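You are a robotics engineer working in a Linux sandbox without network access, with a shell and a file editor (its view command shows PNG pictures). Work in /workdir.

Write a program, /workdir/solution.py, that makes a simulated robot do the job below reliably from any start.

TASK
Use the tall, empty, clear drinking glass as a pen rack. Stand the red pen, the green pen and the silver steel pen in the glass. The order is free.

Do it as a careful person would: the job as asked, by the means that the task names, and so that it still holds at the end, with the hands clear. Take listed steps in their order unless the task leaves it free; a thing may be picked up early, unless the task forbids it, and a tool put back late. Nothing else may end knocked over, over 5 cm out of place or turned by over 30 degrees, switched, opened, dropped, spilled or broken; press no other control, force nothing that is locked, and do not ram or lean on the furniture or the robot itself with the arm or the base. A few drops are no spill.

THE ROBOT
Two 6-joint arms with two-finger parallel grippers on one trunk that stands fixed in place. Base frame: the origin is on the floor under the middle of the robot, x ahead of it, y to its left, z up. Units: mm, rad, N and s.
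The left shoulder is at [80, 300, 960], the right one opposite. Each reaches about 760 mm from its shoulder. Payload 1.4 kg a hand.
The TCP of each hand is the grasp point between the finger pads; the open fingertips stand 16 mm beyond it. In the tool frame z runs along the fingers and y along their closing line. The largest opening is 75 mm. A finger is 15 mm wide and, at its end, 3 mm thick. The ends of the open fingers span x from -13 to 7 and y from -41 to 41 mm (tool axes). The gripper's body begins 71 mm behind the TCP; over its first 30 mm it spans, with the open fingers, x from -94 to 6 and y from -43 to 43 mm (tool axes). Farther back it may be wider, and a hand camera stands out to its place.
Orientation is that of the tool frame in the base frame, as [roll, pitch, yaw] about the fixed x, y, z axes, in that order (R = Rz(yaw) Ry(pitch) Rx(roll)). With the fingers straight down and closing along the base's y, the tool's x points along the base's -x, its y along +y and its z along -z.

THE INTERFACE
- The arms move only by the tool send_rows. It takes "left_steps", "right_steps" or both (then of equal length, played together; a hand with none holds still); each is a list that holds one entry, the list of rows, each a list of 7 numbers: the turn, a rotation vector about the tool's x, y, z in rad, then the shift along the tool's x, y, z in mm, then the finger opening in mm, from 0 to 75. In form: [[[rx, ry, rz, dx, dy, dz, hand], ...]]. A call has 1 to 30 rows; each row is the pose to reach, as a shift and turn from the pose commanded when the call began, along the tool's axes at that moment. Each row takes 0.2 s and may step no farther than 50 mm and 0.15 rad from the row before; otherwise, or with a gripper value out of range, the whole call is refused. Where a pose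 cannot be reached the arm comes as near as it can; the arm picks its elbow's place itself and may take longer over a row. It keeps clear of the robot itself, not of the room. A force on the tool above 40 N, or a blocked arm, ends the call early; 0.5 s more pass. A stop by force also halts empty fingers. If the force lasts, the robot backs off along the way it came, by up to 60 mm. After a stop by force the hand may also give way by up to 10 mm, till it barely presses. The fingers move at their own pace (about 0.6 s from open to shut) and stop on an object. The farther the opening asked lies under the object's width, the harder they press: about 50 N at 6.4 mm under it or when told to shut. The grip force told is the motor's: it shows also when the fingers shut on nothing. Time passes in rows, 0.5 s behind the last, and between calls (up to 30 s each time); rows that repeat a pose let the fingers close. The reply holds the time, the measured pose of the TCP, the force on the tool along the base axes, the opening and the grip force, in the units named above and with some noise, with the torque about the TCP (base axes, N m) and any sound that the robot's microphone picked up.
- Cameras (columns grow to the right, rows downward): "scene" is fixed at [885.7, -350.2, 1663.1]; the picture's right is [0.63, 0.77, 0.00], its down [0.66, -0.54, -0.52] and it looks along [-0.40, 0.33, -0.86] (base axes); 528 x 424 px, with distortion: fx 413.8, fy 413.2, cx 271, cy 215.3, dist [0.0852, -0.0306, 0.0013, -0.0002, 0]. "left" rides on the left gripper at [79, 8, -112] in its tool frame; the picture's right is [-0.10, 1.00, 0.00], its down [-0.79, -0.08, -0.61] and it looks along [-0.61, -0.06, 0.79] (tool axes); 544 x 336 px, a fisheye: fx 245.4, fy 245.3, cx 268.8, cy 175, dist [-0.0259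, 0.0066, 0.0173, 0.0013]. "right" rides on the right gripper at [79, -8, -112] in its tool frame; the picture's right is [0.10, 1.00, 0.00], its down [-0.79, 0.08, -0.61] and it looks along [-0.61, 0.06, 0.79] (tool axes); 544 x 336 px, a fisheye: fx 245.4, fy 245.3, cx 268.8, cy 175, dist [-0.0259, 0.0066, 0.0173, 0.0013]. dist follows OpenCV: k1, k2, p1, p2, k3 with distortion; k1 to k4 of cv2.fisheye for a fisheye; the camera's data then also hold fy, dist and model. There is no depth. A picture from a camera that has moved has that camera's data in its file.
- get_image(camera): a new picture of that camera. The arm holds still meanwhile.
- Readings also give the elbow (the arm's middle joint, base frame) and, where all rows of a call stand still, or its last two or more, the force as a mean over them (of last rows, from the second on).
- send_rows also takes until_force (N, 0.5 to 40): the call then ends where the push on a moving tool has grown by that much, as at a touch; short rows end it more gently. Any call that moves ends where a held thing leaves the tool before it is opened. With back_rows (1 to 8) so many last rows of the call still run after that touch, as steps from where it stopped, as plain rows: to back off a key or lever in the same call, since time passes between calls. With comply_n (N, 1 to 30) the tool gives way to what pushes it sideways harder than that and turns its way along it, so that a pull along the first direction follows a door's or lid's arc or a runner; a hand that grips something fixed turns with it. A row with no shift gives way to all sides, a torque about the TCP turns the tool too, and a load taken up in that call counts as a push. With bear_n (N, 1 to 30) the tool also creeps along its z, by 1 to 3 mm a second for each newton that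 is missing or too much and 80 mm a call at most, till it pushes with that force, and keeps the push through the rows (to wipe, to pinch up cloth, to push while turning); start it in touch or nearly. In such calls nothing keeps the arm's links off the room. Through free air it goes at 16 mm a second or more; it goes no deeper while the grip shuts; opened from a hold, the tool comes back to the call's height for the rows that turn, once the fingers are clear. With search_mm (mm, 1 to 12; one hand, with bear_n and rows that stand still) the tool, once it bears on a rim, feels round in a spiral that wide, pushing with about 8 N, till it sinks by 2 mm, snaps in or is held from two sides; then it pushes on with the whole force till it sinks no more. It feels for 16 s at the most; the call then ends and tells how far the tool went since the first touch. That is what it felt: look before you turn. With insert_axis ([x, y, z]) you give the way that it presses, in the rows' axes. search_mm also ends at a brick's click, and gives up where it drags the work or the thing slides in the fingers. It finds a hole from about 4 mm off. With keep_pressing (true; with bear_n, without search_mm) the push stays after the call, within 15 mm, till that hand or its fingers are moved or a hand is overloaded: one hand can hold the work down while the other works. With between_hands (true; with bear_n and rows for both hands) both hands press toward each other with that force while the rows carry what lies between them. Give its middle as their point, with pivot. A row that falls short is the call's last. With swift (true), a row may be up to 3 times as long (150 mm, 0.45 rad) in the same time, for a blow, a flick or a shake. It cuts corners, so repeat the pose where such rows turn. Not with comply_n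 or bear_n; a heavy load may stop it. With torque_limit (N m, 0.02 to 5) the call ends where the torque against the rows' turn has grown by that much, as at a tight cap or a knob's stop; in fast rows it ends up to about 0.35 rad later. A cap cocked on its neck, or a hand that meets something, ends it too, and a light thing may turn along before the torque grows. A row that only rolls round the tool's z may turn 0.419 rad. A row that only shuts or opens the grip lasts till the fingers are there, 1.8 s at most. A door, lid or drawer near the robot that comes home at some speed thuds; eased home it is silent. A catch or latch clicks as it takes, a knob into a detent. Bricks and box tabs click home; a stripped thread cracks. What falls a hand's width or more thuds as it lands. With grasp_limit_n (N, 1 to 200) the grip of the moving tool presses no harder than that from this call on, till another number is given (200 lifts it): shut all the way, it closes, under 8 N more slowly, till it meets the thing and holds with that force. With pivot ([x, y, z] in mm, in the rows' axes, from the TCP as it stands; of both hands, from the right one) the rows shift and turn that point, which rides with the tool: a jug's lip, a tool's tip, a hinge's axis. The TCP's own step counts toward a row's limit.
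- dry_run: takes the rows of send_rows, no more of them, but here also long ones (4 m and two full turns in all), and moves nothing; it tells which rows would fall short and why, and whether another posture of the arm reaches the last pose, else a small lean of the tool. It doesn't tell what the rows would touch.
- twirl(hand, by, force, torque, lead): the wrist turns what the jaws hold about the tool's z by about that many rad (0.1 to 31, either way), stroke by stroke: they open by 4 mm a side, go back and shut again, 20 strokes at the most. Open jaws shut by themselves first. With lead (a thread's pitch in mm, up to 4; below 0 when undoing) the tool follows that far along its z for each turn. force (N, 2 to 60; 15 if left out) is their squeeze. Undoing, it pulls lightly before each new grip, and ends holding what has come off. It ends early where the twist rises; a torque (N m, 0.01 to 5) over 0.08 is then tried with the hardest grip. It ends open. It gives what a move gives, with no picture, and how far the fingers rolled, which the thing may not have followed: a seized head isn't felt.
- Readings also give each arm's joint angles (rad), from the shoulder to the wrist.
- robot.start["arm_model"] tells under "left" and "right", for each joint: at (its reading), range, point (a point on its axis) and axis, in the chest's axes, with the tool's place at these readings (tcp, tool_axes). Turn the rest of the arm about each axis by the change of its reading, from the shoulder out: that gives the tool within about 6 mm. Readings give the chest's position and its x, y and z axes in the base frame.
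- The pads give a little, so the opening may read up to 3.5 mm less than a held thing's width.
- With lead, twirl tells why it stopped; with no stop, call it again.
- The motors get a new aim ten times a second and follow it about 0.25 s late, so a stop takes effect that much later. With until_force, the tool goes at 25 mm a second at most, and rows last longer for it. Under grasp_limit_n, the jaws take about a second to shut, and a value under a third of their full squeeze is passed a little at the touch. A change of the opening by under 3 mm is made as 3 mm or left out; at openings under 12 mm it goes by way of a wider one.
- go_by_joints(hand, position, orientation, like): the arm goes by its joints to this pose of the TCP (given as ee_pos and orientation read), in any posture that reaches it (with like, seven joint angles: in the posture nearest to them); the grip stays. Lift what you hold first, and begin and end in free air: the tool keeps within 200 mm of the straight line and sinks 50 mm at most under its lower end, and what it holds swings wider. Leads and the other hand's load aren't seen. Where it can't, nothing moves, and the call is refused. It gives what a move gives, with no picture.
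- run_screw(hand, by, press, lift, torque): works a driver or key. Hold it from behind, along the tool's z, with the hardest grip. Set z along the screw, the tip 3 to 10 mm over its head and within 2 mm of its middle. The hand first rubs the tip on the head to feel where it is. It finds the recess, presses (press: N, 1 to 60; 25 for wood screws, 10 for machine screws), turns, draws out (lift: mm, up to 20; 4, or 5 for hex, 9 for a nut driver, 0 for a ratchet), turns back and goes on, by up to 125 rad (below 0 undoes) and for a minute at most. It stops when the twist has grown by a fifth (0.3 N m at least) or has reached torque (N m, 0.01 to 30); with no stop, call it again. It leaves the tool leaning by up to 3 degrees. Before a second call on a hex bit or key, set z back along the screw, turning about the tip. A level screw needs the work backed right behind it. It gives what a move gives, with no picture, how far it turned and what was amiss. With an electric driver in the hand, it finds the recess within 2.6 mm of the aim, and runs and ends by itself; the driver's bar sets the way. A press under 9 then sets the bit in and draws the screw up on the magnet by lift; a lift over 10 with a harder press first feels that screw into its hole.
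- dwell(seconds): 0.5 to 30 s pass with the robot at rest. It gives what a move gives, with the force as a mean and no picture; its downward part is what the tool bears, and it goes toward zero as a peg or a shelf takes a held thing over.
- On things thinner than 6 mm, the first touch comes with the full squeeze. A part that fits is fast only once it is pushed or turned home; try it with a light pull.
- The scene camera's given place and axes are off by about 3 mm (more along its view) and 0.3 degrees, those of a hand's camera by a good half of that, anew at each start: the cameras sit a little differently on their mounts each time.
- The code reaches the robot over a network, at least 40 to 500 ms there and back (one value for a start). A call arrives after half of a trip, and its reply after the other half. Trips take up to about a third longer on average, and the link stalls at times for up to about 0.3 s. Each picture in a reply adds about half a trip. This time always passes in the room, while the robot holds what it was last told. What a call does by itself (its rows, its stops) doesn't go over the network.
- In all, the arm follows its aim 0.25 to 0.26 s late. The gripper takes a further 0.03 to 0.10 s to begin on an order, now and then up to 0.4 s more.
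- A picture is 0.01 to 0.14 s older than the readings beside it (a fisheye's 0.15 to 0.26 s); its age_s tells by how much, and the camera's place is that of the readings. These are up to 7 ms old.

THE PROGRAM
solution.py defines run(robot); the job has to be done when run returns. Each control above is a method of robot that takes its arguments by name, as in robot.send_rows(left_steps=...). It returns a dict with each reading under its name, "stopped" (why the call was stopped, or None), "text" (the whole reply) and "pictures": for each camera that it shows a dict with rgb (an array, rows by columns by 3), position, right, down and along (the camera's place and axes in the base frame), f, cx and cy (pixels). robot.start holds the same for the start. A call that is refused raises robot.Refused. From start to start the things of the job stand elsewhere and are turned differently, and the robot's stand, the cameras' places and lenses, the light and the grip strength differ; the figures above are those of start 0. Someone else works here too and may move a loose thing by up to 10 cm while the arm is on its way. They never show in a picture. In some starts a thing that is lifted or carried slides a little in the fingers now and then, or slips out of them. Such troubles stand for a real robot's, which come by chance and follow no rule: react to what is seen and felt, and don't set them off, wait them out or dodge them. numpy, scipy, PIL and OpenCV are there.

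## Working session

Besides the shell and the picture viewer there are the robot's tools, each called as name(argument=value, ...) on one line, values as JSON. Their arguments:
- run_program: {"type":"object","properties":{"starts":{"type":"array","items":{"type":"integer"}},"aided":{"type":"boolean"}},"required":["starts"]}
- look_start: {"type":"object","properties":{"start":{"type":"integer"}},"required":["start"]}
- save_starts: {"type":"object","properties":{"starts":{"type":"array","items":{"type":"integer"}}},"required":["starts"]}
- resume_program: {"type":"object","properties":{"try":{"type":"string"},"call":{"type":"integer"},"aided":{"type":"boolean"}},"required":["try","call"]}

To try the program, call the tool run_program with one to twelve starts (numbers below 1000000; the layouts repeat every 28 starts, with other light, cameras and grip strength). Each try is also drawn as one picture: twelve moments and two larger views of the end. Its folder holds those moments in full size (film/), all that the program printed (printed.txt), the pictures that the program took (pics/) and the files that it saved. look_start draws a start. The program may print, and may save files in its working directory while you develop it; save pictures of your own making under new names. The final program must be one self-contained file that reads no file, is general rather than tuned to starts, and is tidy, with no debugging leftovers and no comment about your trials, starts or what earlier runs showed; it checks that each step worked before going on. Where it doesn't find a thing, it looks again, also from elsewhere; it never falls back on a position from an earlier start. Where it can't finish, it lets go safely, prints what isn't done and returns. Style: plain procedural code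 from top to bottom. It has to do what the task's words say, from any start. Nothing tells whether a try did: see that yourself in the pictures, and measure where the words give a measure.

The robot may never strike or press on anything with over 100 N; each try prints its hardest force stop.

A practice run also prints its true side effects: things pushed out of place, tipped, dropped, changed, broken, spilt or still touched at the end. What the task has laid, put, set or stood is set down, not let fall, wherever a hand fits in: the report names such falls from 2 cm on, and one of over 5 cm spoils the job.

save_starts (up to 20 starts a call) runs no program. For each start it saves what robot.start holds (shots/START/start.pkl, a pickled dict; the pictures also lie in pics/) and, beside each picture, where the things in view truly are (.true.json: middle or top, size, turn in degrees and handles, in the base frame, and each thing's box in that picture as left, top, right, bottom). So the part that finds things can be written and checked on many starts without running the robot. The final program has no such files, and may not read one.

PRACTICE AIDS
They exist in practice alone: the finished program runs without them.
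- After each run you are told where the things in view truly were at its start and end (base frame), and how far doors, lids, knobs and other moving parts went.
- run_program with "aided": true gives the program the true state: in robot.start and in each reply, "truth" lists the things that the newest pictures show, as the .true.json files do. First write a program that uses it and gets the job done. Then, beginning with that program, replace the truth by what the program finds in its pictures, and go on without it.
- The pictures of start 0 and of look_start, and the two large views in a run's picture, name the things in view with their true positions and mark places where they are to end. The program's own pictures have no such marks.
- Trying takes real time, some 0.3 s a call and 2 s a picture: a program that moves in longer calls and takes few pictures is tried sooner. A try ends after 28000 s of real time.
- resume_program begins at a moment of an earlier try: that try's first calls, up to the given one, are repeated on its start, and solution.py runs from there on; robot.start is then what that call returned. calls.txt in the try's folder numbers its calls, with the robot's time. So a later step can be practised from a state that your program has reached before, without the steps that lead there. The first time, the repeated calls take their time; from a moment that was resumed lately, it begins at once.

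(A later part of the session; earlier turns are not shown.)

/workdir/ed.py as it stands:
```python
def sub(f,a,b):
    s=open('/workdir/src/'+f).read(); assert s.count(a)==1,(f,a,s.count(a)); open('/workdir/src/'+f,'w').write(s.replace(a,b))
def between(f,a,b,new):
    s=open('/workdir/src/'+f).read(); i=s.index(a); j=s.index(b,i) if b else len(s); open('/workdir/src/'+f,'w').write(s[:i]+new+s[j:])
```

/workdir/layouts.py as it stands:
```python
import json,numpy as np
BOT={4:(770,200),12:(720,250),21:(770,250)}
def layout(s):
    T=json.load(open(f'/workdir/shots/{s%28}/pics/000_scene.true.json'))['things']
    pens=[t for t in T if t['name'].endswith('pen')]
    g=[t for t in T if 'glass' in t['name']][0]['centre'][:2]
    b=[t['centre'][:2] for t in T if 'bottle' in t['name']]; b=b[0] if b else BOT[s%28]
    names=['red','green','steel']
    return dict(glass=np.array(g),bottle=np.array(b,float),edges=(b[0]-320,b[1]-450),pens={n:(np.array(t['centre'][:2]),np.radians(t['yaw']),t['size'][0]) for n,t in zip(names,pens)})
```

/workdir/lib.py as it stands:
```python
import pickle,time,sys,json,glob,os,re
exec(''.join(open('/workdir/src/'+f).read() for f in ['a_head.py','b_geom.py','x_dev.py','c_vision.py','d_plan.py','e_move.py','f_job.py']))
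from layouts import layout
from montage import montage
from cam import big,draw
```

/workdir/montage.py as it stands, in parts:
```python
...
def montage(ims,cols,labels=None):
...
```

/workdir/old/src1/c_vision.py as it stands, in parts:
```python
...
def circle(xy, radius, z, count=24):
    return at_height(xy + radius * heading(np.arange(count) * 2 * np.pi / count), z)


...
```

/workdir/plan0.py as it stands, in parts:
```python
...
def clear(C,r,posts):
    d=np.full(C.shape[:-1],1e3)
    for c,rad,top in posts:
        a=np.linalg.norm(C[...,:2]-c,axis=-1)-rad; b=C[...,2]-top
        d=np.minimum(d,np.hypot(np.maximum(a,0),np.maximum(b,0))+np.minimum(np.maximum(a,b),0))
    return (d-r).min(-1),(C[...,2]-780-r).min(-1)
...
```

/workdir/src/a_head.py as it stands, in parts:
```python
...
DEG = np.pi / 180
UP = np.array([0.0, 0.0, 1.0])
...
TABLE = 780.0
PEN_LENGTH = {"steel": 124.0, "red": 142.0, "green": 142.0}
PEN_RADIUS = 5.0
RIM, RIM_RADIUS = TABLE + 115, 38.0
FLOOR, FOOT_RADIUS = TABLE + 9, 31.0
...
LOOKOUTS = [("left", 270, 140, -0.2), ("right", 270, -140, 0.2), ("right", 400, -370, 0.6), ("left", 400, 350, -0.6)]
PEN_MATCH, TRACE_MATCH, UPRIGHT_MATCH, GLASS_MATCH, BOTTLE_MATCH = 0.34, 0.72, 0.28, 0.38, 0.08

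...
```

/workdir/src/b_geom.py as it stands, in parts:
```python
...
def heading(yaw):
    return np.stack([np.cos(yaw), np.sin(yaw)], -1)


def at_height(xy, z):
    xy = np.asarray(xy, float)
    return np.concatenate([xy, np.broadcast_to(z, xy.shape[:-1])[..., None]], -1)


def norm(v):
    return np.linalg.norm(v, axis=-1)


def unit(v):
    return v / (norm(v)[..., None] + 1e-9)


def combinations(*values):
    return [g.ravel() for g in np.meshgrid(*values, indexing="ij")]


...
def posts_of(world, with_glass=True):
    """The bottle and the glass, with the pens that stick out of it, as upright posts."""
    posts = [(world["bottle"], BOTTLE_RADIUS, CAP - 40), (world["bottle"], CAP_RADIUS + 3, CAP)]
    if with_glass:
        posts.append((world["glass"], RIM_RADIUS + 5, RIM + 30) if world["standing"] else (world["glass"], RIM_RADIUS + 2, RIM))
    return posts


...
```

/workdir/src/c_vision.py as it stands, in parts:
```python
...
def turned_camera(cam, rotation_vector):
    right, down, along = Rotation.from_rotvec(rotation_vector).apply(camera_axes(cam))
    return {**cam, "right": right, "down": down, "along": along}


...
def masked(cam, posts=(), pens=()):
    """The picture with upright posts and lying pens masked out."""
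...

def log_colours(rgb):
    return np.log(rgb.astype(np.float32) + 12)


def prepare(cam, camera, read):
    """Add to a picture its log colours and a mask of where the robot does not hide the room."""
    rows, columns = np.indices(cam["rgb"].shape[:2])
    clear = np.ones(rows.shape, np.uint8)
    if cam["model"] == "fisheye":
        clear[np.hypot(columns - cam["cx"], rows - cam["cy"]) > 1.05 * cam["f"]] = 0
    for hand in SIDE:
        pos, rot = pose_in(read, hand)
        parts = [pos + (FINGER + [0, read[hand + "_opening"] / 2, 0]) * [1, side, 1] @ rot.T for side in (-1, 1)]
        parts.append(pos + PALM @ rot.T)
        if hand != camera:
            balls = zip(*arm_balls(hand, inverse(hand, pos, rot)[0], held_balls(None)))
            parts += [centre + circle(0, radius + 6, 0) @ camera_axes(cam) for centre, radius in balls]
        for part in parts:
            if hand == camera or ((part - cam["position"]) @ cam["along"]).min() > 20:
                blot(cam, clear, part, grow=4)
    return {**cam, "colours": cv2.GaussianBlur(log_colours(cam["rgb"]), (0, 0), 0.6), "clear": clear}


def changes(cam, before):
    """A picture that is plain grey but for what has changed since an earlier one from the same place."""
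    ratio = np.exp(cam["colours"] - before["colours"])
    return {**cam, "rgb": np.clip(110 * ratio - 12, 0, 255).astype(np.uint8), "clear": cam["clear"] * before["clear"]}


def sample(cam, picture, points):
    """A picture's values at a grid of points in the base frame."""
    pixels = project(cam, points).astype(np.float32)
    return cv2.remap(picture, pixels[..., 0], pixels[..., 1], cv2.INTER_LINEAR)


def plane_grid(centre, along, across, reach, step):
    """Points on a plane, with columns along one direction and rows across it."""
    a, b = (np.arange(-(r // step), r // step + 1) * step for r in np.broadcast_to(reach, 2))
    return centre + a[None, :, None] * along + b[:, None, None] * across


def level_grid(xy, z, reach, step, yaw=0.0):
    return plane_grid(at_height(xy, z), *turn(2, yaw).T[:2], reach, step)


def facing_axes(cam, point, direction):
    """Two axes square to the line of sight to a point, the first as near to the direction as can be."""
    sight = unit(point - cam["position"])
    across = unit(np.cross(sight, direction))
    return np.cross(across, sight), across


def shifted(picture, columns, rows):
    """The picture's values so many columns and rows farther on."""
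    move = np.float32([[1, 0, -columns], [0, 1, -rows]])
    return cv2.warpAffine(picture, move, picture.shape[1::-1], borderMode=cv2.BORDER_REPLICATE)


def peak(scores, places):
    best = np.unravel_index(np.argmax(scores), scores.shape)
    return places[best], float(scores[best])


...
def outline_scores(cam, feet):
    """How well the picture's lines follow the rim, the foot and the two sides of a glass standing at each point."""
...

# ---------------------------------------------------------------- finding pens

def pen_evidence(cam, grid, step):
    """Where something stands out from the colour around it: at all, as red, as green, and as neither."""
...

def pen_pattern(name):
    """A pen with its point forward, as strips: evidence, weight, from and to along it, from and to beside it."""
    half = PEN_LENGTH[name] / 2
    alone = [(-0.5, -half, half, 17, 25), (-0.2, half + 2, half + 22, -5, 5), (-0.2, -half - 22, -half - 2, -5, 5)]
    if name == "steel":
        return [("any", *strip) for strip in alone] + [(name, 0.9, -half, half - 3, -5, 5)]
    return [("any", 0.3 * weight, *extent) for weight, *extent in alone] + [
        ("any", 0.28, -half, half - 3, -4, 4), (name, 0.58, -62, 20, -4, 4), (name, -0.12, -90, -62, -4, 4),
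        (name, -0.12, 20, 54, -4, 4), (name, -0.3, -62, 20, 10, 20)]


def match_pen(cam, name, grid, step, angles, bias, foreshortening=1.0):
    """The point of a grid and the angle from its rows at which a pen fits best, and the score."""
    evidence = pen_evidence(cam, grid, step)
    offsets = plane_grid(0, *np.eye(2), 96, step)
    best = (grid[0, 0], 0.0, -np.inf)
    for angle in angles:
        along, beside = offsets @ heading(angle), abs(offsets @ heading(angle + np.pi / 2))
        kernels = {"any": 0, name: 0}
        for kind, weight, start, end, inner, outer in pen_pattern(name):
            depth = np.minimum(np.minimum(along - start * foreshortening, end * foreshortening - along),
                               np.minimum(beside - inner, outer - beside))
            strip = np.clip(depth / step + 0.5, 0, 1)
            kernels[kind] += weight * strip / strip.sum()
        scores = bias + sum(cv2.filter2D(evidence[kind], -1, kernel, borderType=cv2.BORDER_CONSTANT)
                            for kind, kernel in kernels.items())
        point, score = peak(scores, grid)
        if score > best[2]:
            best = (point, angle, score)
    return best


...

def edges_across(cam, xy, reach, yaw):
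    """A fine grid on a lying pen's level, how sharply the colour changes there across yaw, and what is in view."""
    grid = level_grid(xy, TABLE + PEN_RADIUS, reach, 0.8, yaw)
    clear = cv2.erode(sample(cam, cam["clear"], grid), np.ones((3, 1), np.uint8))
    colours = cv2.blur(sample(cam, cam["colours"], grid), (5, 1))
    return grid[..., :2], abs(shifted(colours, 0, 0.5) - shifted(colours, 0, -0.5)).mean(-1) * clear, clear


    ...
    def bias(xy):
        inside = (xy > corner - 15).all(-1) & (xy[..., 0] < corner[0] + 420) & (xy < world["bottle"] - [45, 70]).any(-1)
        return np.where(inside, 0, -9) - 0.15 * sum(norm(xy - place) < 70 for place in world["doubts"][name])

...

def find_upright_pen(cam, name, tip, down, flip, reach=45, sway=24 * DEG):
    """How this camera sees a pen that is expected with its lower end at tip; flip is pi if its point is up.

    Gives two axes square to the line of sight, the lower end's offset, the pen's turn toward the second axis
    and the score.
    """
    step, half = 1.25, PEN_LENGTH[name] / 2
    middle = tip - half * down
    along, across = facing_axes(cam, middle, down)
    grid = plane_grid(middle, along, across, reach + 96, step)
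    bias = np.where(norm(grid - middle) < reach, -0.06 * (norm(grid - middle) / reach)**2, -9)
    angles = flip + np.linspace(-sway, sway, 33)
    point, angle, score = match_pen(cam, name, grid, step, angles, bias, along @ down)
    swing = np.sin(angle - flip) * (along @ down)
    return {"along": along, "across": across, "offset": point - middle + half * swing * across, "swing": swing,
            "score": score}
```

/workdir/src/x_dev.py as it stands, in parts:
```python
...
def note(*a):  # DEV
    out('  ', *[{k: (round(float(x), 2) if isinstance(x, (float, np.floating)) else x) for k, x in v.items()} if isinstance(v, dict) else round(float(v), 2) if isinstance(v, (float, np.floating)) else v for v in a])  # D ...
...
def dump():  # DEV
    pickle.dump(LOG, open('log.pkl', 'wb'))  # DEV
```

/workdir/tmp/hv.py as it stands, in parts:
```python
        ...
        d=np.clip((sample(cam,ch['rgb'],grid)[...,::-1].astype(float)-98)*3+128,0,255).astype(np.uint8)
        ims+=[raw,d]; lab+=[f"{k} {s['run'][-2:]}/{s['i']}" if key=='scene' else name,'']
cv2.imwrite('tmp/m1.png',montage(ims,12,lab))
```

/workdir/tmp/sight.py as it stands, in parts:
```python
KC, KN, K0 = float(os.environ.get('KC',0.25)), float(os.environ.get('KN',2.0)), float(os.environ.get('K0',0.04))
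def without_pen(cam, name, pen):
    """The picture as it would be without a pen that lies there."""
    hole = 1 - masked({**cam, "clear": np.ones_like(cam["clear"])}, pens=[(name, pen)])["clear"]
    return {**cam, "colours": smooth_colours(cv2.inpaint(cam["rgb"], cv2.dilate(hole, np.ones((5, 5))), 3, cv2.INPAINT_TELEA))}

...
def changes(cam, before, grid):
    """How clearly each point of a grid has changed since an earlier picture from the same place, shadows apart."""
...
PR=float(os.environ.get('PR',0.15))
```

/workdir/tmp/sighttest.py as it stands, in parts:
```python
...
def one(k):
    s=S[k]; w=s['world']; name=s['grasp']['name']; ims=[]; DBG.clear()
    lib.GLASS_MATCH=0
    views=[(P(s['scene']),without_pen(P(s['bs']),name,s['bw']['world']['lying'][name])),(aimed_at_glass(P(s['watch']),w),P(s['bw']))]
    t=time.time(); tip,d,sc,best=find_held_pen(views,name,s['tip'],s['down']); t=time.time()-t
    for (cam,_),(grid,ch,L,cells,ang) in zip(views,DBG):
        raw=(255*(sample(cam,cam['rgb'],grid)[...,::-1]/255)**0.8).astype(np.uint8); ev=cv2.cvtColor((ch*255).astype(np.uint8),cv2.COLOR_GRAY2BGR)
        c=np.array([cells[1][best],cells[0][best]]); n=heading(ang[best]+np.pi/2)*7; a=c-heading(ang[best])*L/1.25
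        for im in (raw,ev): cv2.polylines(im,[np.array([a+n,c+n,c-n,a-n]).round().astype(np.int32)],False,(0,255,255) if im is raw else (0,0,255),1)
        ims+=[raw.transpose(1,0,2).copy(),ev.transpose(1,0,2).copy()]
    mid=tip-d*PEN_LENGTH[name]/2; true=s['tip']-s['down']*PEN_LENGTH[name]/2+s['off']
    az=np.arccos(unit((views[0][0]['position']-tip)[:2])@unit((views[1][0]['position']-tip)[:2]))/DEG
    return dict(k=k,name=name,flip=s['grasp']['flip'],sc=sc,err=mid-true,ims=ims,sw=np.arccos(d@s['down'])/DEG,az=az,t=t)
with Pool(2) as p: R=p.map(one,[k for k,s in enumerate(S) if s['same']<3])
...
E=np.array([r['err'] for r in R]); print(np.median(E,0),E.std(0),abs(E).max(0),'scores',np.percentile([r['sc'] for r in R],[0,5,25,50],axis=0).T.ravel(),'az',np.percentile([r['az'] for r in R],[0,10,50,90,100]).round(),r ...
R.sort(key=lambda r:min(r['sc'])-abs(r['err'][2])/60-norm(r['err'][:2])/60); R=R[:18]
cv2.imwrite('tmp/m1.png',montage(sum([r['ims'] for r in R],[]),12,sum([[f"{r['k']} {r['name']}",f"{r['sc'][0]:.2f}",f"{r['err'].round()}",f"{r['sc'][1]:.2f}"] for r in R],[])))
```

View /workdir/tmp/m1.png

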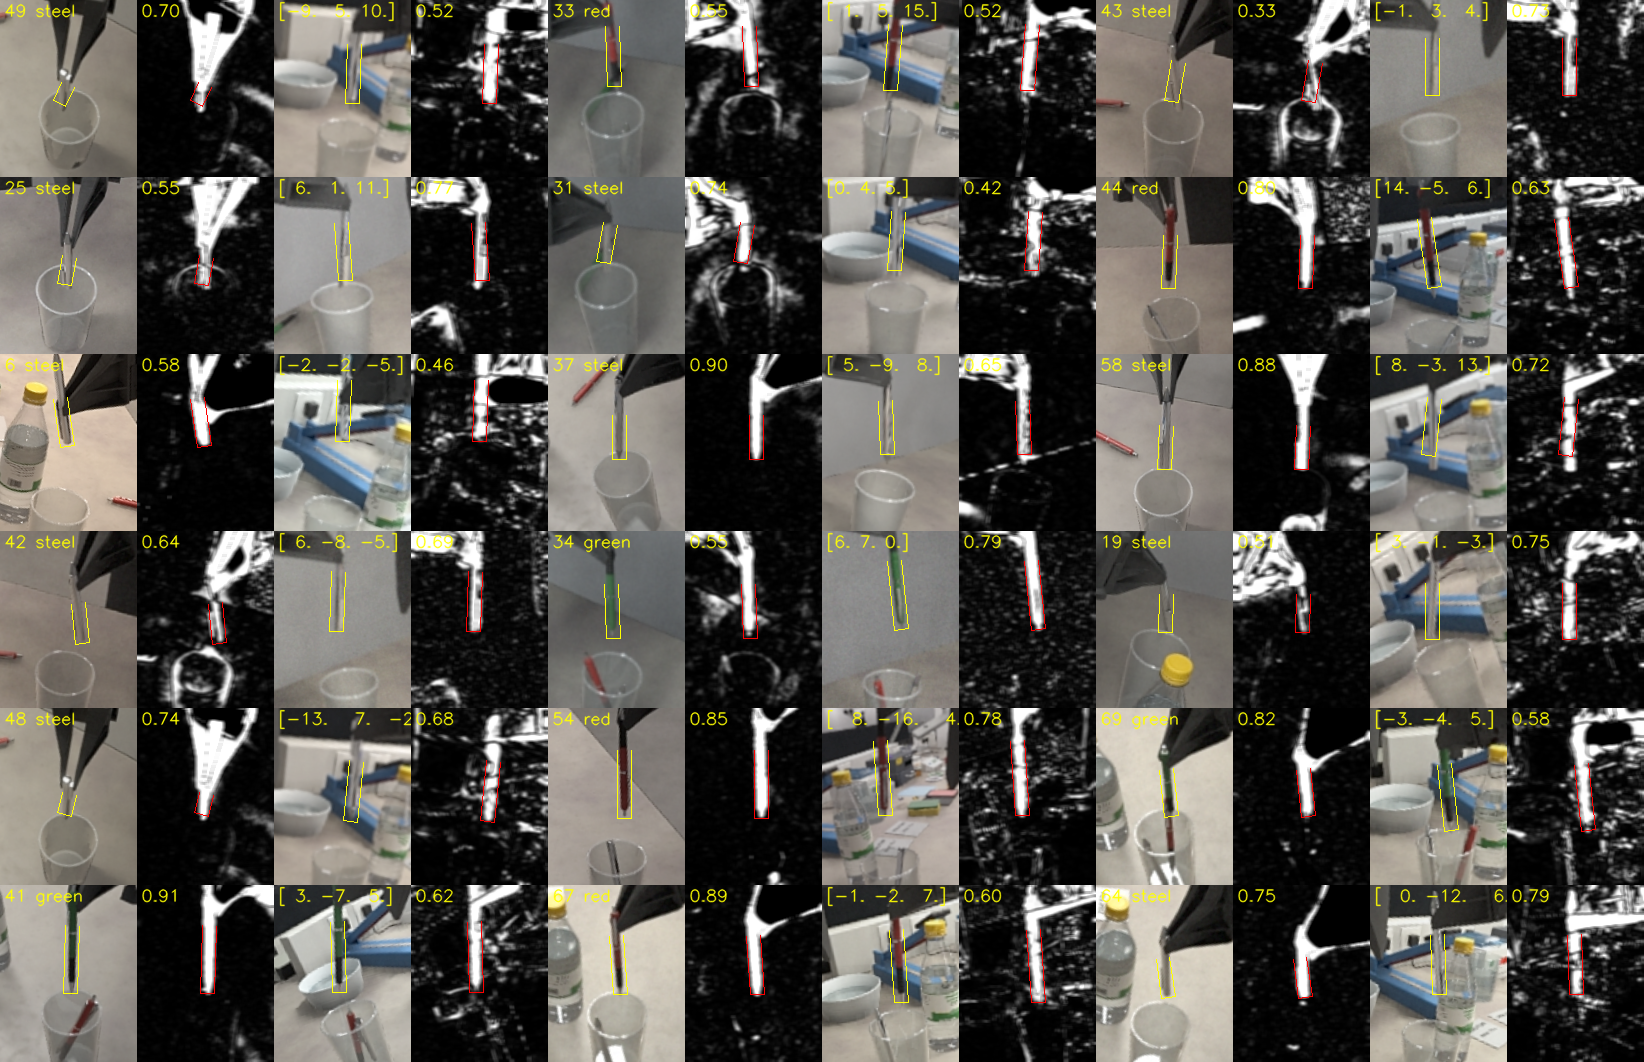

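```bash
cd /workdir && export OMP_NUM_THREADS=1 && cat >> tmp/sight.py <<'EOF'
RP=float(os.environ.get('RP',0.03)); W=eval(os.environ.get('W','[0.55,0.15,0.15,0.15]'))
AIM=[]
def aimed_at_glass(cam, world):
    rim = at_height(world["glass"], RIM)
    sight = unit(rim - cam["position"])
    offsets = plane_grid(0, *facing_axes(cam, rim, UP), 0.13 * norm(rim - cam["position"]), 1.5).reshape(-1, 3)
    view = masked(cam, posts_of(world, with_glass=False)[1:])
    rolls = np.arange(-8, 9, 2) * DEG
    scores = np.array([W @ outline_scores(turned_camera(view, roll * sight), at_height(world["glass"], TABLE) + offsets) - RP*(roll/DEG/6)**2 for roll in rolls])
    offset, score = peak(scores.max(0), offsets)
    roll = rolls[np.argmax(scores.max(1))]
    AIM.append((roll/DEG,score,scores.max(0)[norm(offsets - offset) > 20].max(),norm(offset)/norm(rim - cam["position"])/DEG))
    error = np.cross(unit(rim + offset - cam["position"]), sight)
    return turned_camera(turned_camera(cam, roll * sight), error)
EOF
sed -i 's/az=az,t=t)/az=az,t=t,aim=AIM[-1],run=s["run"][-2:])/' tmp/sighttest.py
cat >> tmp/sighttest.py <<'EOF'
EOF
sed -i 's/^R.sort(key=lambda r:min/if len(sys.argv)<2: print(*[(r["run"],np.round(r["aim"],2).tolist()) for r in R[::2]])\nR.sort(key=lambda r:min/' tmp/sighttest.py
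export KC=0.35 K0=0.05 PR=0.2; RP=10 python tmp/sighttest.py q; RP=0.03 python tmp/sighttest.py q;  W=[0.4,0.2,0.2,0.2] RP=0.01 python tmp/sighttest.py q; RP=0.01 python tmp/sighttest.py
```

```text
[ 2.52 -0.5   2.98] [4.24 5.24 4.32] [13.84 16.34 16.  ] scores [0.35 0.55 0.71 0.84 0.47 0.59 0.69 0.75] az [ 48.  59. 116. 156. 165.] 0.4
[ 0.61 -0.45  1.71] [3.2  3.26 4.45] [ 7.76  9.46 15.26] scores [0.35 0.56 0.71 0.85 0.47 0.6  0.69 0.77] az [ 47.  58. 116. 156. 165.] 0.4
[ 0.25 -0.07  1.47] [3.28 3.4  4.51] [ 7.76 11.43 15.26] scores [0.33 0.56 0.72 0.85 0.47 0.6  0.7  0.77] az [ 47.  58. 116. 156. 165.] 0.4
2 red 0 [0.95 0.81] [ 2.  1. 11.] az 99 sw 2
19 steel 0 [0.47 0.77] [ 3. -1. -3.] az 116 sw 1
25 steel 3 [0.55 0.78] [ 4.  1. 11.] az 121 sw 5
31 steel 3 [0.75 0.47] [0. 4. 5.] az 154 sw 11
33 red 0 [0.55 0.63] [ 2.  9. 15.] az 163 sw 7
39 red 0 [0.89 0.89] [ 8. -8. 10.] az 155 sw 2
42 steel 0 [0.62 0.69] [ 6. -8. -5.] az 132 sw 3
43 steel 0 [0.35 0.68] [ 3. -3.  5.] az 136 sw 7
69 green 0 [0.83 0.6 ] [-4. -0. 13.] az 73 sw 3
[ 0.3  -0.34  1.47] [3.33 3.12 4.47] [ 7.76  9.46 15.26] scores [0.35 0.56 0.71 0.85 0.47 0.59 0.69 0.77] az [ 47.  58. 116. 156. 165.] 0.3
('56', [2.0, 0.52, 0.22, 3.76]) ('56', [2.0, 0.52, 0.21, 3.65]) ('56', [2.0, 0.5, 0.22, 3.77]) ('57', [0.0, 0.6, 0.41, 2.64]) ('57', [0.0, 0.62, 0.4, 3.1]) ('57', [2.0, 0.51, 0.41, 2.69]) ('57', [-2.0, 0.48, 0.32, 2.94]) ('60', [0.0, 0.53, 0.39, 2.72]) ('60', [0.0, 0.52, 0.43, 2.91]) ('60', [-2.0, 0.52, 0.4, 2.71]) ('61', [4.0, 0.77, 0.27, 1.98]) ('61', [-2.0, 0.56, 0.37, 0.89]) ('61', [2.0, 0.7, 0.2, 2.08]) ('63', [0.0, 0.55, 0.41, 4.35]) ('63', [0.0, 0.55, 0.34, 3.77]) ('63', [4.0, 0.63, 0.33, 4.24]) ('64', [-2.0, 0.78, 0.35, 0.83]) ('64', [-2.0, 0.81, 0.31, 0.64]) ('64', [-2.0, 0.66, 0.46, 1.72]) ('66',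 [0.0, 0.66, 0.24, 1.43]) ('66', [-8.0, 0.58, 0.36, 0.98]) ('66', [0.0, 0.6, 0.22, 1.8]) ('68', [4.0, 0.55, 0.35, 0.84]) ('68', [2.0, 0.69, 0.24, 1.44]) ('69', [-6.0, 0.68, 0.38, 1.43]) ('69', [-4.0, 0.55, 0.29, 1.64]) ('69', [-4.0, 0.51, 0.32, 1.67]) ('75', [-4.0, 0.59, 0.38, 3.02]) ('75', [-4.0, 0.57, 0.39, 3.02]) ('75', [-4.0, 0.46, 0.39, 3.03]) ('76', [-2.0, 0.44, 0.24, 1.46]) ('76', [0.0, 0.49, 0.27, 1.57]) ('76', [-2.0, 0.49, 0.33, 1.7]) ('81', [4.0, 0.84, 0.27, 0.77]) ('81', [2.0, 0.45, 0.17, 5.53]) ('81', [4.0, 0.68, 0.34, 0.98])
```

```bash
cd /workdir && export OMP_NUM_THREADS=1 && cat > tmp/mkconf.py <<'EOF'
import sys; sys.path.insert(0,'.')
from lib import *
S=[]
for run in sorted(glob.glob('runs/012_*')):
    L=pickle.load(open(run+'/log.pkl','rb'))
    bs=bw=None; second=False
    for i,e in enumerate(L):
        t=e['tag'].split()
        if t[0]=='survey': bs=i
        if t[0]=='watch': bw=i
        if t[0]=='above': g=[g for g in e['held'].values() if g][0]
        if t[0]=='confirm' and e['camera']!='scene':
            nxt=L[i+2] if i+2<len(L) and L[i+2]['tag']=='survey' else None
            S.append(dict(run=run,i=i,watch=e,scene=L[i+1],next=nxt,bs=L[bs],bw=L[bw],world=e['world'],grasp=g,same=norm(L[bw]['cam']['position']-e['cam']['position'])))
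pickle.dump(S,open('tmp/conf.pkl','wb')); print(len(S))
EOF
python tmp/mkconf.py; cat > tmp/cv.py <<'EOF'
import sys; sys.path.insert(0,'.')
from lib import *
import lib; lib.note=lambda *a:None
os.environ.update(KC='0.35',K0='0.05',PR='0.2',RP='0.015')
exec(open('tmp/sight.py').read())
S=pickle.load(open('tmp/conf.pkl','rb'))
def P(e): return prepare(e['cam'],e['camera'],e['read'])
ims=[];lab=[]
for k in range(int(sys.argv[1]),min(len(S),int(sys.argv[2]))):
    s=S[k]; w=s['world']; name=s['grasp']['name']
    for key,b in (('next' if s['next'] else 'scene','bs'),('watch','bw')):
        cam=P(s[key]); bef=P(s[b])
        if key=='watch': cam=aimed_at_glass(cam,w)
        else: bef=without_pen(bef,name,s['bw']['world']['lying'][name])
        mid=at_height(w['glass'],FLOOR+65); al,ac=facing_axes(cam,mid,-UP); grid=plane_grid(mid,al,ac,(110,85),1.25)
        ch=changes(cam,bef,grid)
        raw=(255*(sample(cam,cam['rgb'],grid)[...,::-1]/255)**0.8).astype(np.uint8)
        ims+=[raw.transpose(1,0,2).copy(),(ch.T*255).astype(np.uint8).copy()]; lab+=[f"{k} {s['run'][-2:]}/{s['i']}" if key!='watch' else name,'']
cv2.imwrite('tmp/m1.png',montage(ims,12,lab))
EOF
python tmp/cv.py 0 21
```

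```text
35
```

View /workdir/tmp/m1.png

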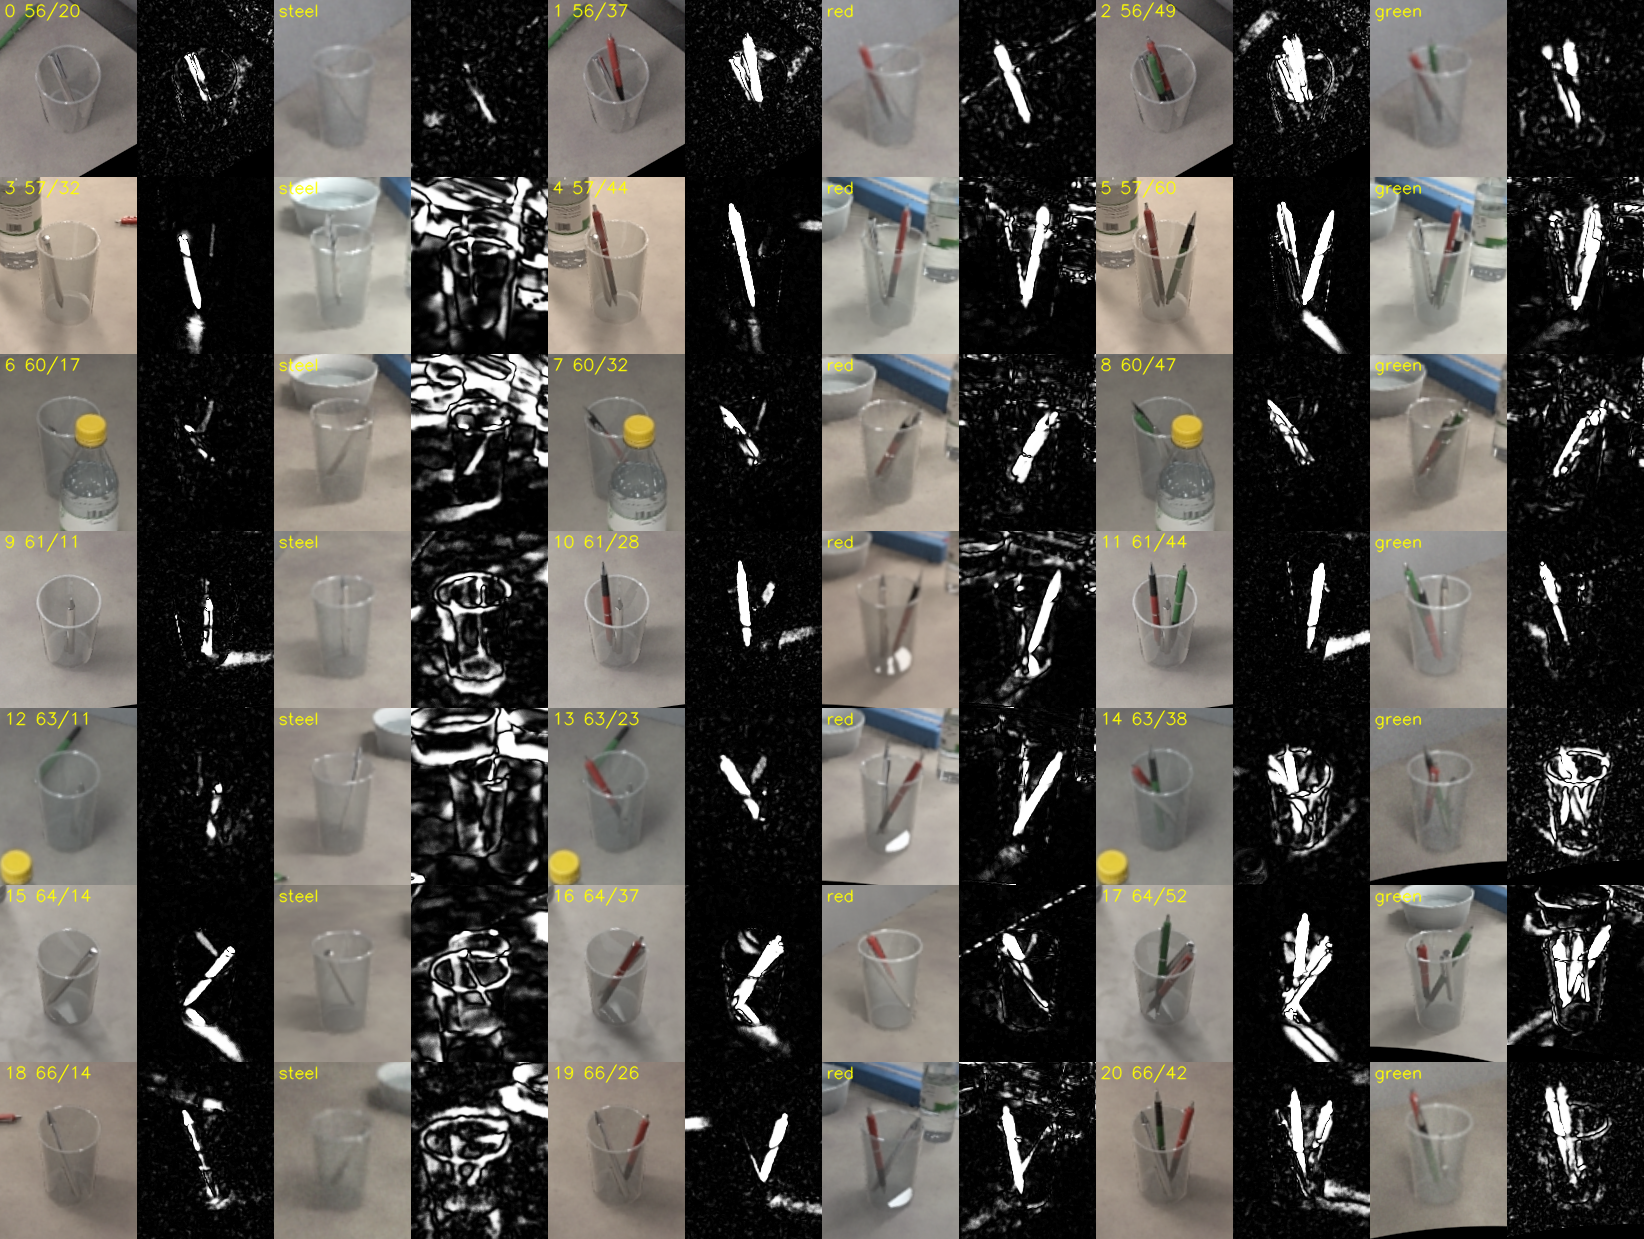

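```bash
cd /workdir && export OMP_NUM_THREADS=1 && python - <<'EOF'
from ed import *
between('c_vision.py','def log_colours','def prepare','''def log_colours(rgb):
    return np.log(rgb.astype(np.float32) + 12)


def with_colours(cam, rgb):
    return {**cam, "rgb": rgb, "colours": cv2.GaussianBlur(log_colours(rgb), (0, 0), 0.6)}


def without_pen(cam, name, pen):
    """The picture as it would be without a pen that lies there."""
    hole = 1 - masked({**cam, "clear": np.ones_like(cam["clear"])}, pens=[(name, pen)])["clear"]
    return with_colours(cam, cv2.inpaint(cam["rgb"], cv2.dilate(hole, np.ones((5, 5))), 3, cv2.INPAINT_TELEA))


''')
sub('c_vision.py','''    return {**cam, "colours": cv2.GaussianBlur(log_colours(cam["rgb"]), (0, 0), 0.6), "clear": clear}''','''    return with_colours({**cam, "clear": clear}, cam["rgb"])''')
between('c_vision.py','def changes','def sample','')
between('c_vision.py','def aimed_at_glass','# ---------------------------------------------------------------- finding pens','''def aimed_at_glass(cam, world, margin=0.0):
    """A hand's camera, turned so that it shows the glass where that is known to be; None if that is not clear."""
    rim = at_height(world["glass"], RIM)
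    sight, distance = unit(rim - cam["position"]), norm(rim - cam["position"])
    offsets = plane_grid(0, *facing_axes(cam, rim, UP), 0.13 * distance, 1.5).reshape(-1, 3)
    view, feet = masked(cam, posts_of(world, with_glass=False)[1:]), at_height(world["glass"], TABLE) + offsets
    rolls = np.arange(-8, 9, 2) * DEG
    scores = np.array([[0.55, 0.15, 0.15, 0.15] @ outline_scores(turned_camera(view, roll * sight), feet)
                       - 1.4 * roll**2 - 3 * (norm(offsets) / distance)**2 for roll in rolls])
    offset, score = peak(scores.max(0), offsets)
    note('aimed', offset.round(), rolls[np.argmax(scores.max(1))] / DEG, score, scores[:, norm(offsets - offset) > 20].max())  # DEV
    if score < max(GLASS_MATCH - 0.04, scores[:, norm(offsets - offset) > 20].max() + margin):
        return None
    cam = turned_camera(cam, rolls[np.argmax(scores.max(1))] * sight)
    return turned_camera(cam, np.cross(unit(rim + offset - cam["position"]), sight))


''')
sub('c_vision.py','finding pens','finding lying pens')
between('c_vision.py','def match_pen','def edges_across','''def strip_kernel(strips, angle, step):
    """The weighted sum of the means over strips (weight, from and to along, from and to beside) at this angle."""
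    offsets, kernel = plane_grid(0, *np.eye(2), 100, step), 0
    along, beside = offsets @ heading(angle), abs(offsets @ heading(angle + np.pi / 2))
    for weight, start, end, inner, outer in strips:
        depth = np.minimum(np.minimum(along - start, end - along), np.minimum(beside - inner, outer - beside))
        strip = np.clip(depth / step + 0.5, 0, 1)
        kernel = kernel + weight * strip / strip.sum()
    return kernel


def match_strips(evidence, strips, angle, step):
    return cv2.filter2D(evidence, -1, strip_kernel(strips, angle, step), borderType=cv2.BORDER_CONSTANT)


def find_lying_pen(cam, name, xy, reach, yaws, bias=lambda xy: 0.0):
    """The best match for a pen on the table within reach of xy, as its middle, yaw and score."""
    for step in (2.5, 1.0):
        grid = level_grid(xy, TABLE + PEN_RADIUS, np.add(reach, 96), step)
        evidence, score = pen_evidence(cam, grid, step), -np.inf
        base = np.where((abs(grid[..., :2] - xy) <= reach).all(-1), bias(grid[..., :2]), -9)
        for angle in yaws:
            scores = sum(match_strips(evidence[kind], strips, angle, step) for kind, strips in pen_pattern(name))
            if (base + scores).max() > score:
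                (xy, score), yaw = peak(base + scores, grid[..., :2]), angle
        reach, yaws = 10, yaw + np.arange(-4, 5) * DEG
    return {"xy": xy, "yaw": yaw, "score": score}


''')
between('c_vision.py','def pen_pattern','def strip_kernel','''def pen_pattern(name):
    """A pen with its point forward, as the strips in which each kind of evidence counts for or against it."""
    half = PEN_LENGTH[name] / 2
    alone = [(-0.5, -half, half, 17, 25), (-0.2, half + 2, half + 22, -5, 5), (-0.2, -half - 22, -half - 2, -5, 5)]
    if name == "steel":
        return [("any", alone), (name, [(0.9, -half, half - 3, -5, 5)])]
    body = [(0.3 * weight, *extent) for weight, *extent in alone] + [(0.28, -half, half - 3, -4, 4)]
    barrel = [(0.58, -62, 20, -4, 4), (-0.12, -90, -62, -4, 4), (-0.12, 20, 54, -4, 4), (-0.3, -62, 20, 10, 20)]
    return [("any", body), (name, barrel)]


''')
between('c_vision.py','def find_upright_pen',None,'''# ---------------------------------------------------------------- finding upright pens

def changes(cam, before, tip, down, faint=0.05):
    """A grid that faces the camera around a pen's lower end, and how clearly its points have changed, shadows apart.

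    The earlier picture is from the same place, but for the little that a soft arm creeps.
    """
    along, across = facing_axes(cam, tip, down)
    grid = plane_grid(tip - 30 * along, along, across, (110, 85), FINE)
    now, then = (sample(cam, view["colours"], grid) for view in (cam, before))
    crept = (shifted(then, *creep) for creep in zip(*combinations(*[np.arange(-3, 3.1, 0.5)] * 2)))
    then = min(crept, key=lambda then: np.abs(np.gradient((now - then).mean(-1))).sum())
    change = np.clip(128 + 100 * (now - then), 0, 255).astype(np.uint8)
    change = abs(change.astype(np.float32) - cv2.medianBlur(change, 35)).mean(-1) / 100
    contrast = cv2.morphologyEx(then, cv2.MORPH_GRADIENT, np.ones((3, 3))).mean(-1)
    return grid, cv2.blur(np.tanh((change / (faint + 0.35 * contrast + 2 * np.median(change)))**2), (3, 5))


def cells_behind(cam, grid, points):
    """The rows and columns of a grid that lie on the lines of sight to these points."""
    corner, steps = grid[0, 0] - cam["position"], np.array([grid[1, 0], grid[0, 1]]) - grid[0, 0]
    sights, normal = points - cam["position"], np.cross(*steps)
    cells = (sights * (corner @ normal / (sights @ normal))[..., None] - corner) @ np.linalg.pinv(steps)
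    return tuple(np.moveaxis(cells.round().astype(int).clip(0, np.subtract(grid.shape[:2], 1)), -1, 0))


def lower_end_scores(cam, before, name, tip, down, places):
    """How well a picture shows a hanging pen's lower end at each place, how the pen is swung, and toward which axis."""
    grid, changed = changes(cam, before, tip, down)
    narrow = changed - np.maximum(shifted(changed, 0, 9), shifted(changed, 0, -9))
    along, across = facing_axes(cam, tip, down)
    strips = [(0.7, (45 - PEN_LENGTH[name]) * (along @ down), 0, -3, 3), (0.3, -20, 0, -3, 3), (-0.4, 0, 20, -3, 3)]
    angles, cells = np.arange(-30, 31, 2) * DEG, cells_behind(cam, grid, places)
    scores = np.array([match_strips(narrow, strips, angle, FINE) - 0.4 * angle**2 for angle in angles])
    return scores.max(0)[cells], np.sin(angles[scores.argmax(0)[cells]]) * (along @ down), across


def find_held_pen(views, name, tip, down):
    """A hanging pen's lower end and direction near the expected ones, and how many of the views show it.

    Each view is a picture and an earlier one without the pen.
    """
    offsets = np.stack(combinations(*[np.arange(-42, 43, 1.5)] * 3), -1)
    sightings = [lower_end_scores(cam, before, name, tip, down, tip + offsets) for cam, before in views]
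    scores, swings, axes = map(np.array, zip(*sightings))
    best = np.argmax(np.maximum(scores, 0.25).sum(0) - 0.2 * norm(offsets / [30, 30, 36])**2)
    seen = scores[:, best] > HELD_MATCH
    swing = np.linalg.solve(axes[seen].T @ axes[seen] + 0.1 * np.eye(3), axes[seen].T @ swings[seen, best])
    note('held', scores[:, best], offsets[best], swing / DEG)  # DEV
    return tip + offsets[best], unit(down + swing), seen.sum()


def leans_in_glass(cam, before, glass):
    """Whether something new runs from the glass's floor up over its rim, as a pen that stands in it does."""
    grid, changed = changes(cam, before, at_height(glass, FLOOR + 25), -UP, faint=0.025)
    feet = np.vstack([circle(glass, radius, FLOOR) for radius in (8, 16, 24)])
    lines = np.linspace(feet[:, None], circle(glass, RIM_RADIUS - 7, RIM + 8), 30)[5:]
    note('leans', changed[cells_behind(cam, grid, lines)].mean(0).max())  # DEV
    return changed[cells_behind(cam, grid, lines)].mean(0).max() > STANDING_MATCH
''')
sub('a_head.py','PEN_MATCH, TRACE_MATCH, UPRIGHT_MATCH, GLASS_MATCH, BOTTLE_MATCH = 0.34, 0.72, 0.28, 0.38, 0.08','''PEN_MATCH, TRACE_MATCH, HELD_MATCH, STANDING_MATCH, GLASS_MATCH, BOTTLE_MATCH = 0.34, 0.72, 0.33, 0.45, 0.38, 0.08
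FINE = 1.25''')
EOF
cat > tmp/sighttest.py <<'EOF'
import sys; sys.path.insert(0,'.')
from lib import *
import lib; N=[]; lib.note=lambda *a:N.append(a)
from multiprocessing import Pool
S=pickle.load(open('tmp/held.pkl','rb')); C=pickle.load(open('tmp/conf.pkl','rb'))
def P(e): return prepare(e['cam'],e['camera'],e['read'])
def one(k):
    s=S[k]; w=s['world']; name=s['grasp']['name']; N.clear()
    views=[(P(s['scene']),without_pen(P(s['bs']),name,s['bw']['world']['lying'][name])),(aimed_at_glass(P(s['watch']),w),P(s['bw']))]
    tip,d,seen=find_held_pen(views,name,s['tip'],s['down']); sc=N[-1][1]; aim=N[0][3:]
    far=find_held_pen([(views[0][1],views[0][1]),(aimed_at_glass(P(s['bw']),w),views[1][1])],name,s['tip'],s['down'])
    N.clear()
    if s['n']==1:
        for v in views: leans_in_glass(*v,w['glass'])
    mid=tip-d*PEN_LENGTH[name]/2; true=s['tip']-s['down']*PEN_LENGTH[name]/2+s['off']
    return dict(k=k,name=name,sc=sc,err=mid-true,aim=aim,null=[n[1] for n in N])
def conf(s):
    w=s['world']; name=s['grasp']['name']; N.clear()
    leans_in_glass(P(s['scene']),without_pen(P(s['bs']),name,s['bw']['world']['lying'][name]),w['glass'])
    if s['same']<3: leans_in_glass(aimed_at_glass(P(s['watch']),w),P(s['bw']),w['glass'])
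    return s['run'][-2:],name,[round(float(n[1]),2) for n in N if n[0]=='leans']
with Pool(2) as p: R=p.map(one,[k for k,s in enumerate(S) if s['same']<3]); Q=p.map(conf,C)
E=np.array([r['err'] for r in R]); print(np.median(E,0),E.std(0),abs(E).max(0),'scores',np.percentile([r['sc'] for r in R],[0,5,25,50],axis=0).T.ravel())
A=np.array([r['aim'] for r in R]); print('aim',np.sort(A[:,0])[:6],np.sort(A[:,0]-A[:,1])[:8])
print('null',np.sort([r['null'] for r in R if r['null']],0)[-12:].T)
print(Q)
EOF
python tmp/sighttest.py
```

```text
multiprocessing.pool.RemoteTraceback: 
"""
Traceback (most recent call last):
  File "/workdir/tmp/sighttest.py", line 20, in conf
    if s['same']<3: leans_in_glass(aimed_at_glass(P(s['watch']),w),P(s['bw']),w['glass'])
                    ~~~~~~~~~~~~~~^^^^^^^^^^^^^^^^^^^^^^^^^^^^^^^^^^^^^^^^^^^^^^^^^^^^^^^
  File "<string>", line 607, in leans_in_glass
  File "<string>", line 560, in changes
  File "<string>", line 323, in facing_axes
TypeError: 'NoneType' object is not subscriptable
"""

The above exception was the direct cause of the following exception:

Traceback (most recent call last):
  File "/workdir/tmp/sighttest.py", line 22, in <module>
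    with Pool(2) as p: R=p.map(one,[k for k,s in enumerate(S) if s['same']<3]); Q=p.map(conf,C)
                                                                                  ~~~~~^^^^^^^^
TypeError: 'NoneType' object is not subscriptable
```

```bash
cd /workdir && export OMP_NUM_THREADS=1 && python - <<'EOF'
from ed import *
sub('c_vision.py','''def changes(cam, before, tip, down, faint=0.05):
    """A grid that faces the camera around a pen's lower end, and how clearly its points have changed, shadows apart.

    The earlier picture is from the same place, but for the little that a soft arm creeps.
    """''','''def changes(cam, later, tip, down, faint=0.05):
    """A grid that faces the camera around a pen's lower end, and how clearly its points have changed, shadows apart.

    The later picture is from the same place, but for the little that a soft arm creeps.
    """''')
sub('c_vision.py','for view in (cam, before))','for view in (later, cam))')
sub('c_vision.py','def lower_end_scores(cam, before,','def lower_end_scores(cam, later,')
sub('c_vision.py','changes(cam, before, tip, down)','changes(cam, later, tip, down)')
sub('c_vision.py','Each view is a picture and an earlier one without the pen.','Each view is a picture without the pen and a later one with it.')
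sub('c_vision.py','lower_end_scores(cam, before, name, tip, down, tip + offsets) for cam, before in views','lower_end_scores(cam, later, name, tip, down, tip + offsets) for cam, later in views')
sub('c_vision.py','def leans_in_glass(cam, before, glass)','def leans_in_glass(cam, later, glass)')
sub('c_vision.py','changes(cam, before, at_height','changes(cam, later, at_height')
EOF
cat > tmp/sighttest.py <<'EOF'
import sys; sys.path.insert(0,'.')
from lib import *
import lib; N=[]; lib.note=lambda *a:N.append(a)
from multiprocessing import Pool
S=pickle.load(open('tmp/held.pkl','rb')); C=pickle.load(open('tmp/conf.pkl','rb'))
def P(e): return prepare(e['cam'],e['camera'],e['read'])
def B(s):
    name=s['grasp']['name']; w=s['bw']['world']; lib.GLASS_MATCH=0
    return without_pen(P(s['bs']),name,w['lying'][name]),aimed_at_glass(P(s['bw']),w)
def one(k):
    s=S[k]; w=s['world']; name=s['grasp']['name']; N.clear()
    views=list(zip(B(s),(P(s['scene']),P(s['watch']))))
    tip,d,seen=find_held_pen(views,name,s['tip'],s['down']); sc=N[-1][1]; aim=N[0][3:]
    N.clear()
    if s['n']==1:
        for v in views: leans_in_glass(*v,w['glass'])
    mid=tip-d*PEN_LENGTH[name]/2; true=s['tip']-s['down']*PEN_LENGTH[name]/2+s['off']
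    return dict(k=k,name=name,sc=sc,err=mid-true,aim=aim,null=[n[1] for n in N])
def conf(s):
    w=s['world']; name=s['grasp']['name']; a,b=B(s); N.clear()
    leans_in_glass(a,P(s['scene']),w['glass'])
    if s['same']<3: leans_in_glass(b,P(s['watch']),w['glass'])
    return s['run'][-2:],name,[round(float(n[1]),2) for n in N if n[0]=='leans']
with Pool(2) as p: R=p.map(one,[k for k,s in enumerate(S) if s['same']<3]); Q=p.map(conf,C)
E=np.array([r['err'] for r in R]); print(np.median(E,0),E.std(0),abs(E).max(0),'scores',np.percentile([r['sc'] for r in R],[0,5,25,50],axis=0).T.ravel())
A=np.array([r['aim'] for r in R[::2]]); print('aim',np.sort(A[:,0])[:8],np.sort(A[:,0]-A[:,1])[:8])
print('null',np.sort([r['null'] for r in R if r['null']],0)[-12:].T)
print(Q)
EOF
python tmp/sighttest.py
```

```text
[ 0.09 -0.12  0.44] [3.47 3.08 4.25] [ 8.84 10.32 13.  ] scores [0.22 0.5  0.65 0.8  0.47 0.56 0.66 0.72]
aim [0.42 0.45 0.46 0.47 0.48 0.49 0.5  0.5 ] [0.08 0.11 0.18 0.19 0.19 0.2  0.2  0.2 ]
null [[0.45 0.5  0.5  0.53 0.54 0.58 0.66 0.66 0.68 0.68 0.71 0.77]
 [0.31 0.33 0.36 0.38 0.41 0.46 0.53 0.54 0.54 0.55 0.55 0.58]]
[('56', 'steel', [0.85, 0.65]), ('56', 'red', [1.0, 1.0]), ('56', 'green', [1.0, 0.81]), ('57', 'steel', [0.98]), ('57', 'red', [1.0, 1.0]), ('57', 'green', [1.0, 1.0]), ('60', 'steel', [0.5]), ('60', 'red', [0.72, 0.97]), ('60', 'green', [0.74, 0.75]), ('61', 'steel', [0.84]), ('61', 'red', [1.0, 1.0]), ('61', 'green', [0.99, 0.92]), ('63', 'steel', [0.77]), ('63', 'red', [0.95, 1.0]), ('63', 'green', [0.88, 0.9]), ('64', 'steel', [0.97]), ('64', 'red', [0.98, 0.72]), ('64', 'green', [0.98, 0.99]), ('66', 'steel', [0.82]), ('66', 'red', [0.98, 1.0]), ('66', 'green', [0.99, 0.95]), ('68', 'steel', [1.0]), ('68', 'red', [1.0, 0.97]), ('69', 'steel', [1.0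]), ('69', 'red', [1.0, 0.88]), ('69', 'green', [1.0, 0.99]), ('75', 'steel', [0.99]), ('75', 'red', [1.0, 1.0]), ('75', 'green', [0.94, 1.0]), ('76', 'steel', [0.93]), ('76', 'red', [1.0, 0.98]), ('76', 'green', [1.0, 0.98]), ('81', 'steel', [0.93]), ('81', 'red', [0.99, 1.0]), ('81', 'green', [0.96, 0.94])]
```

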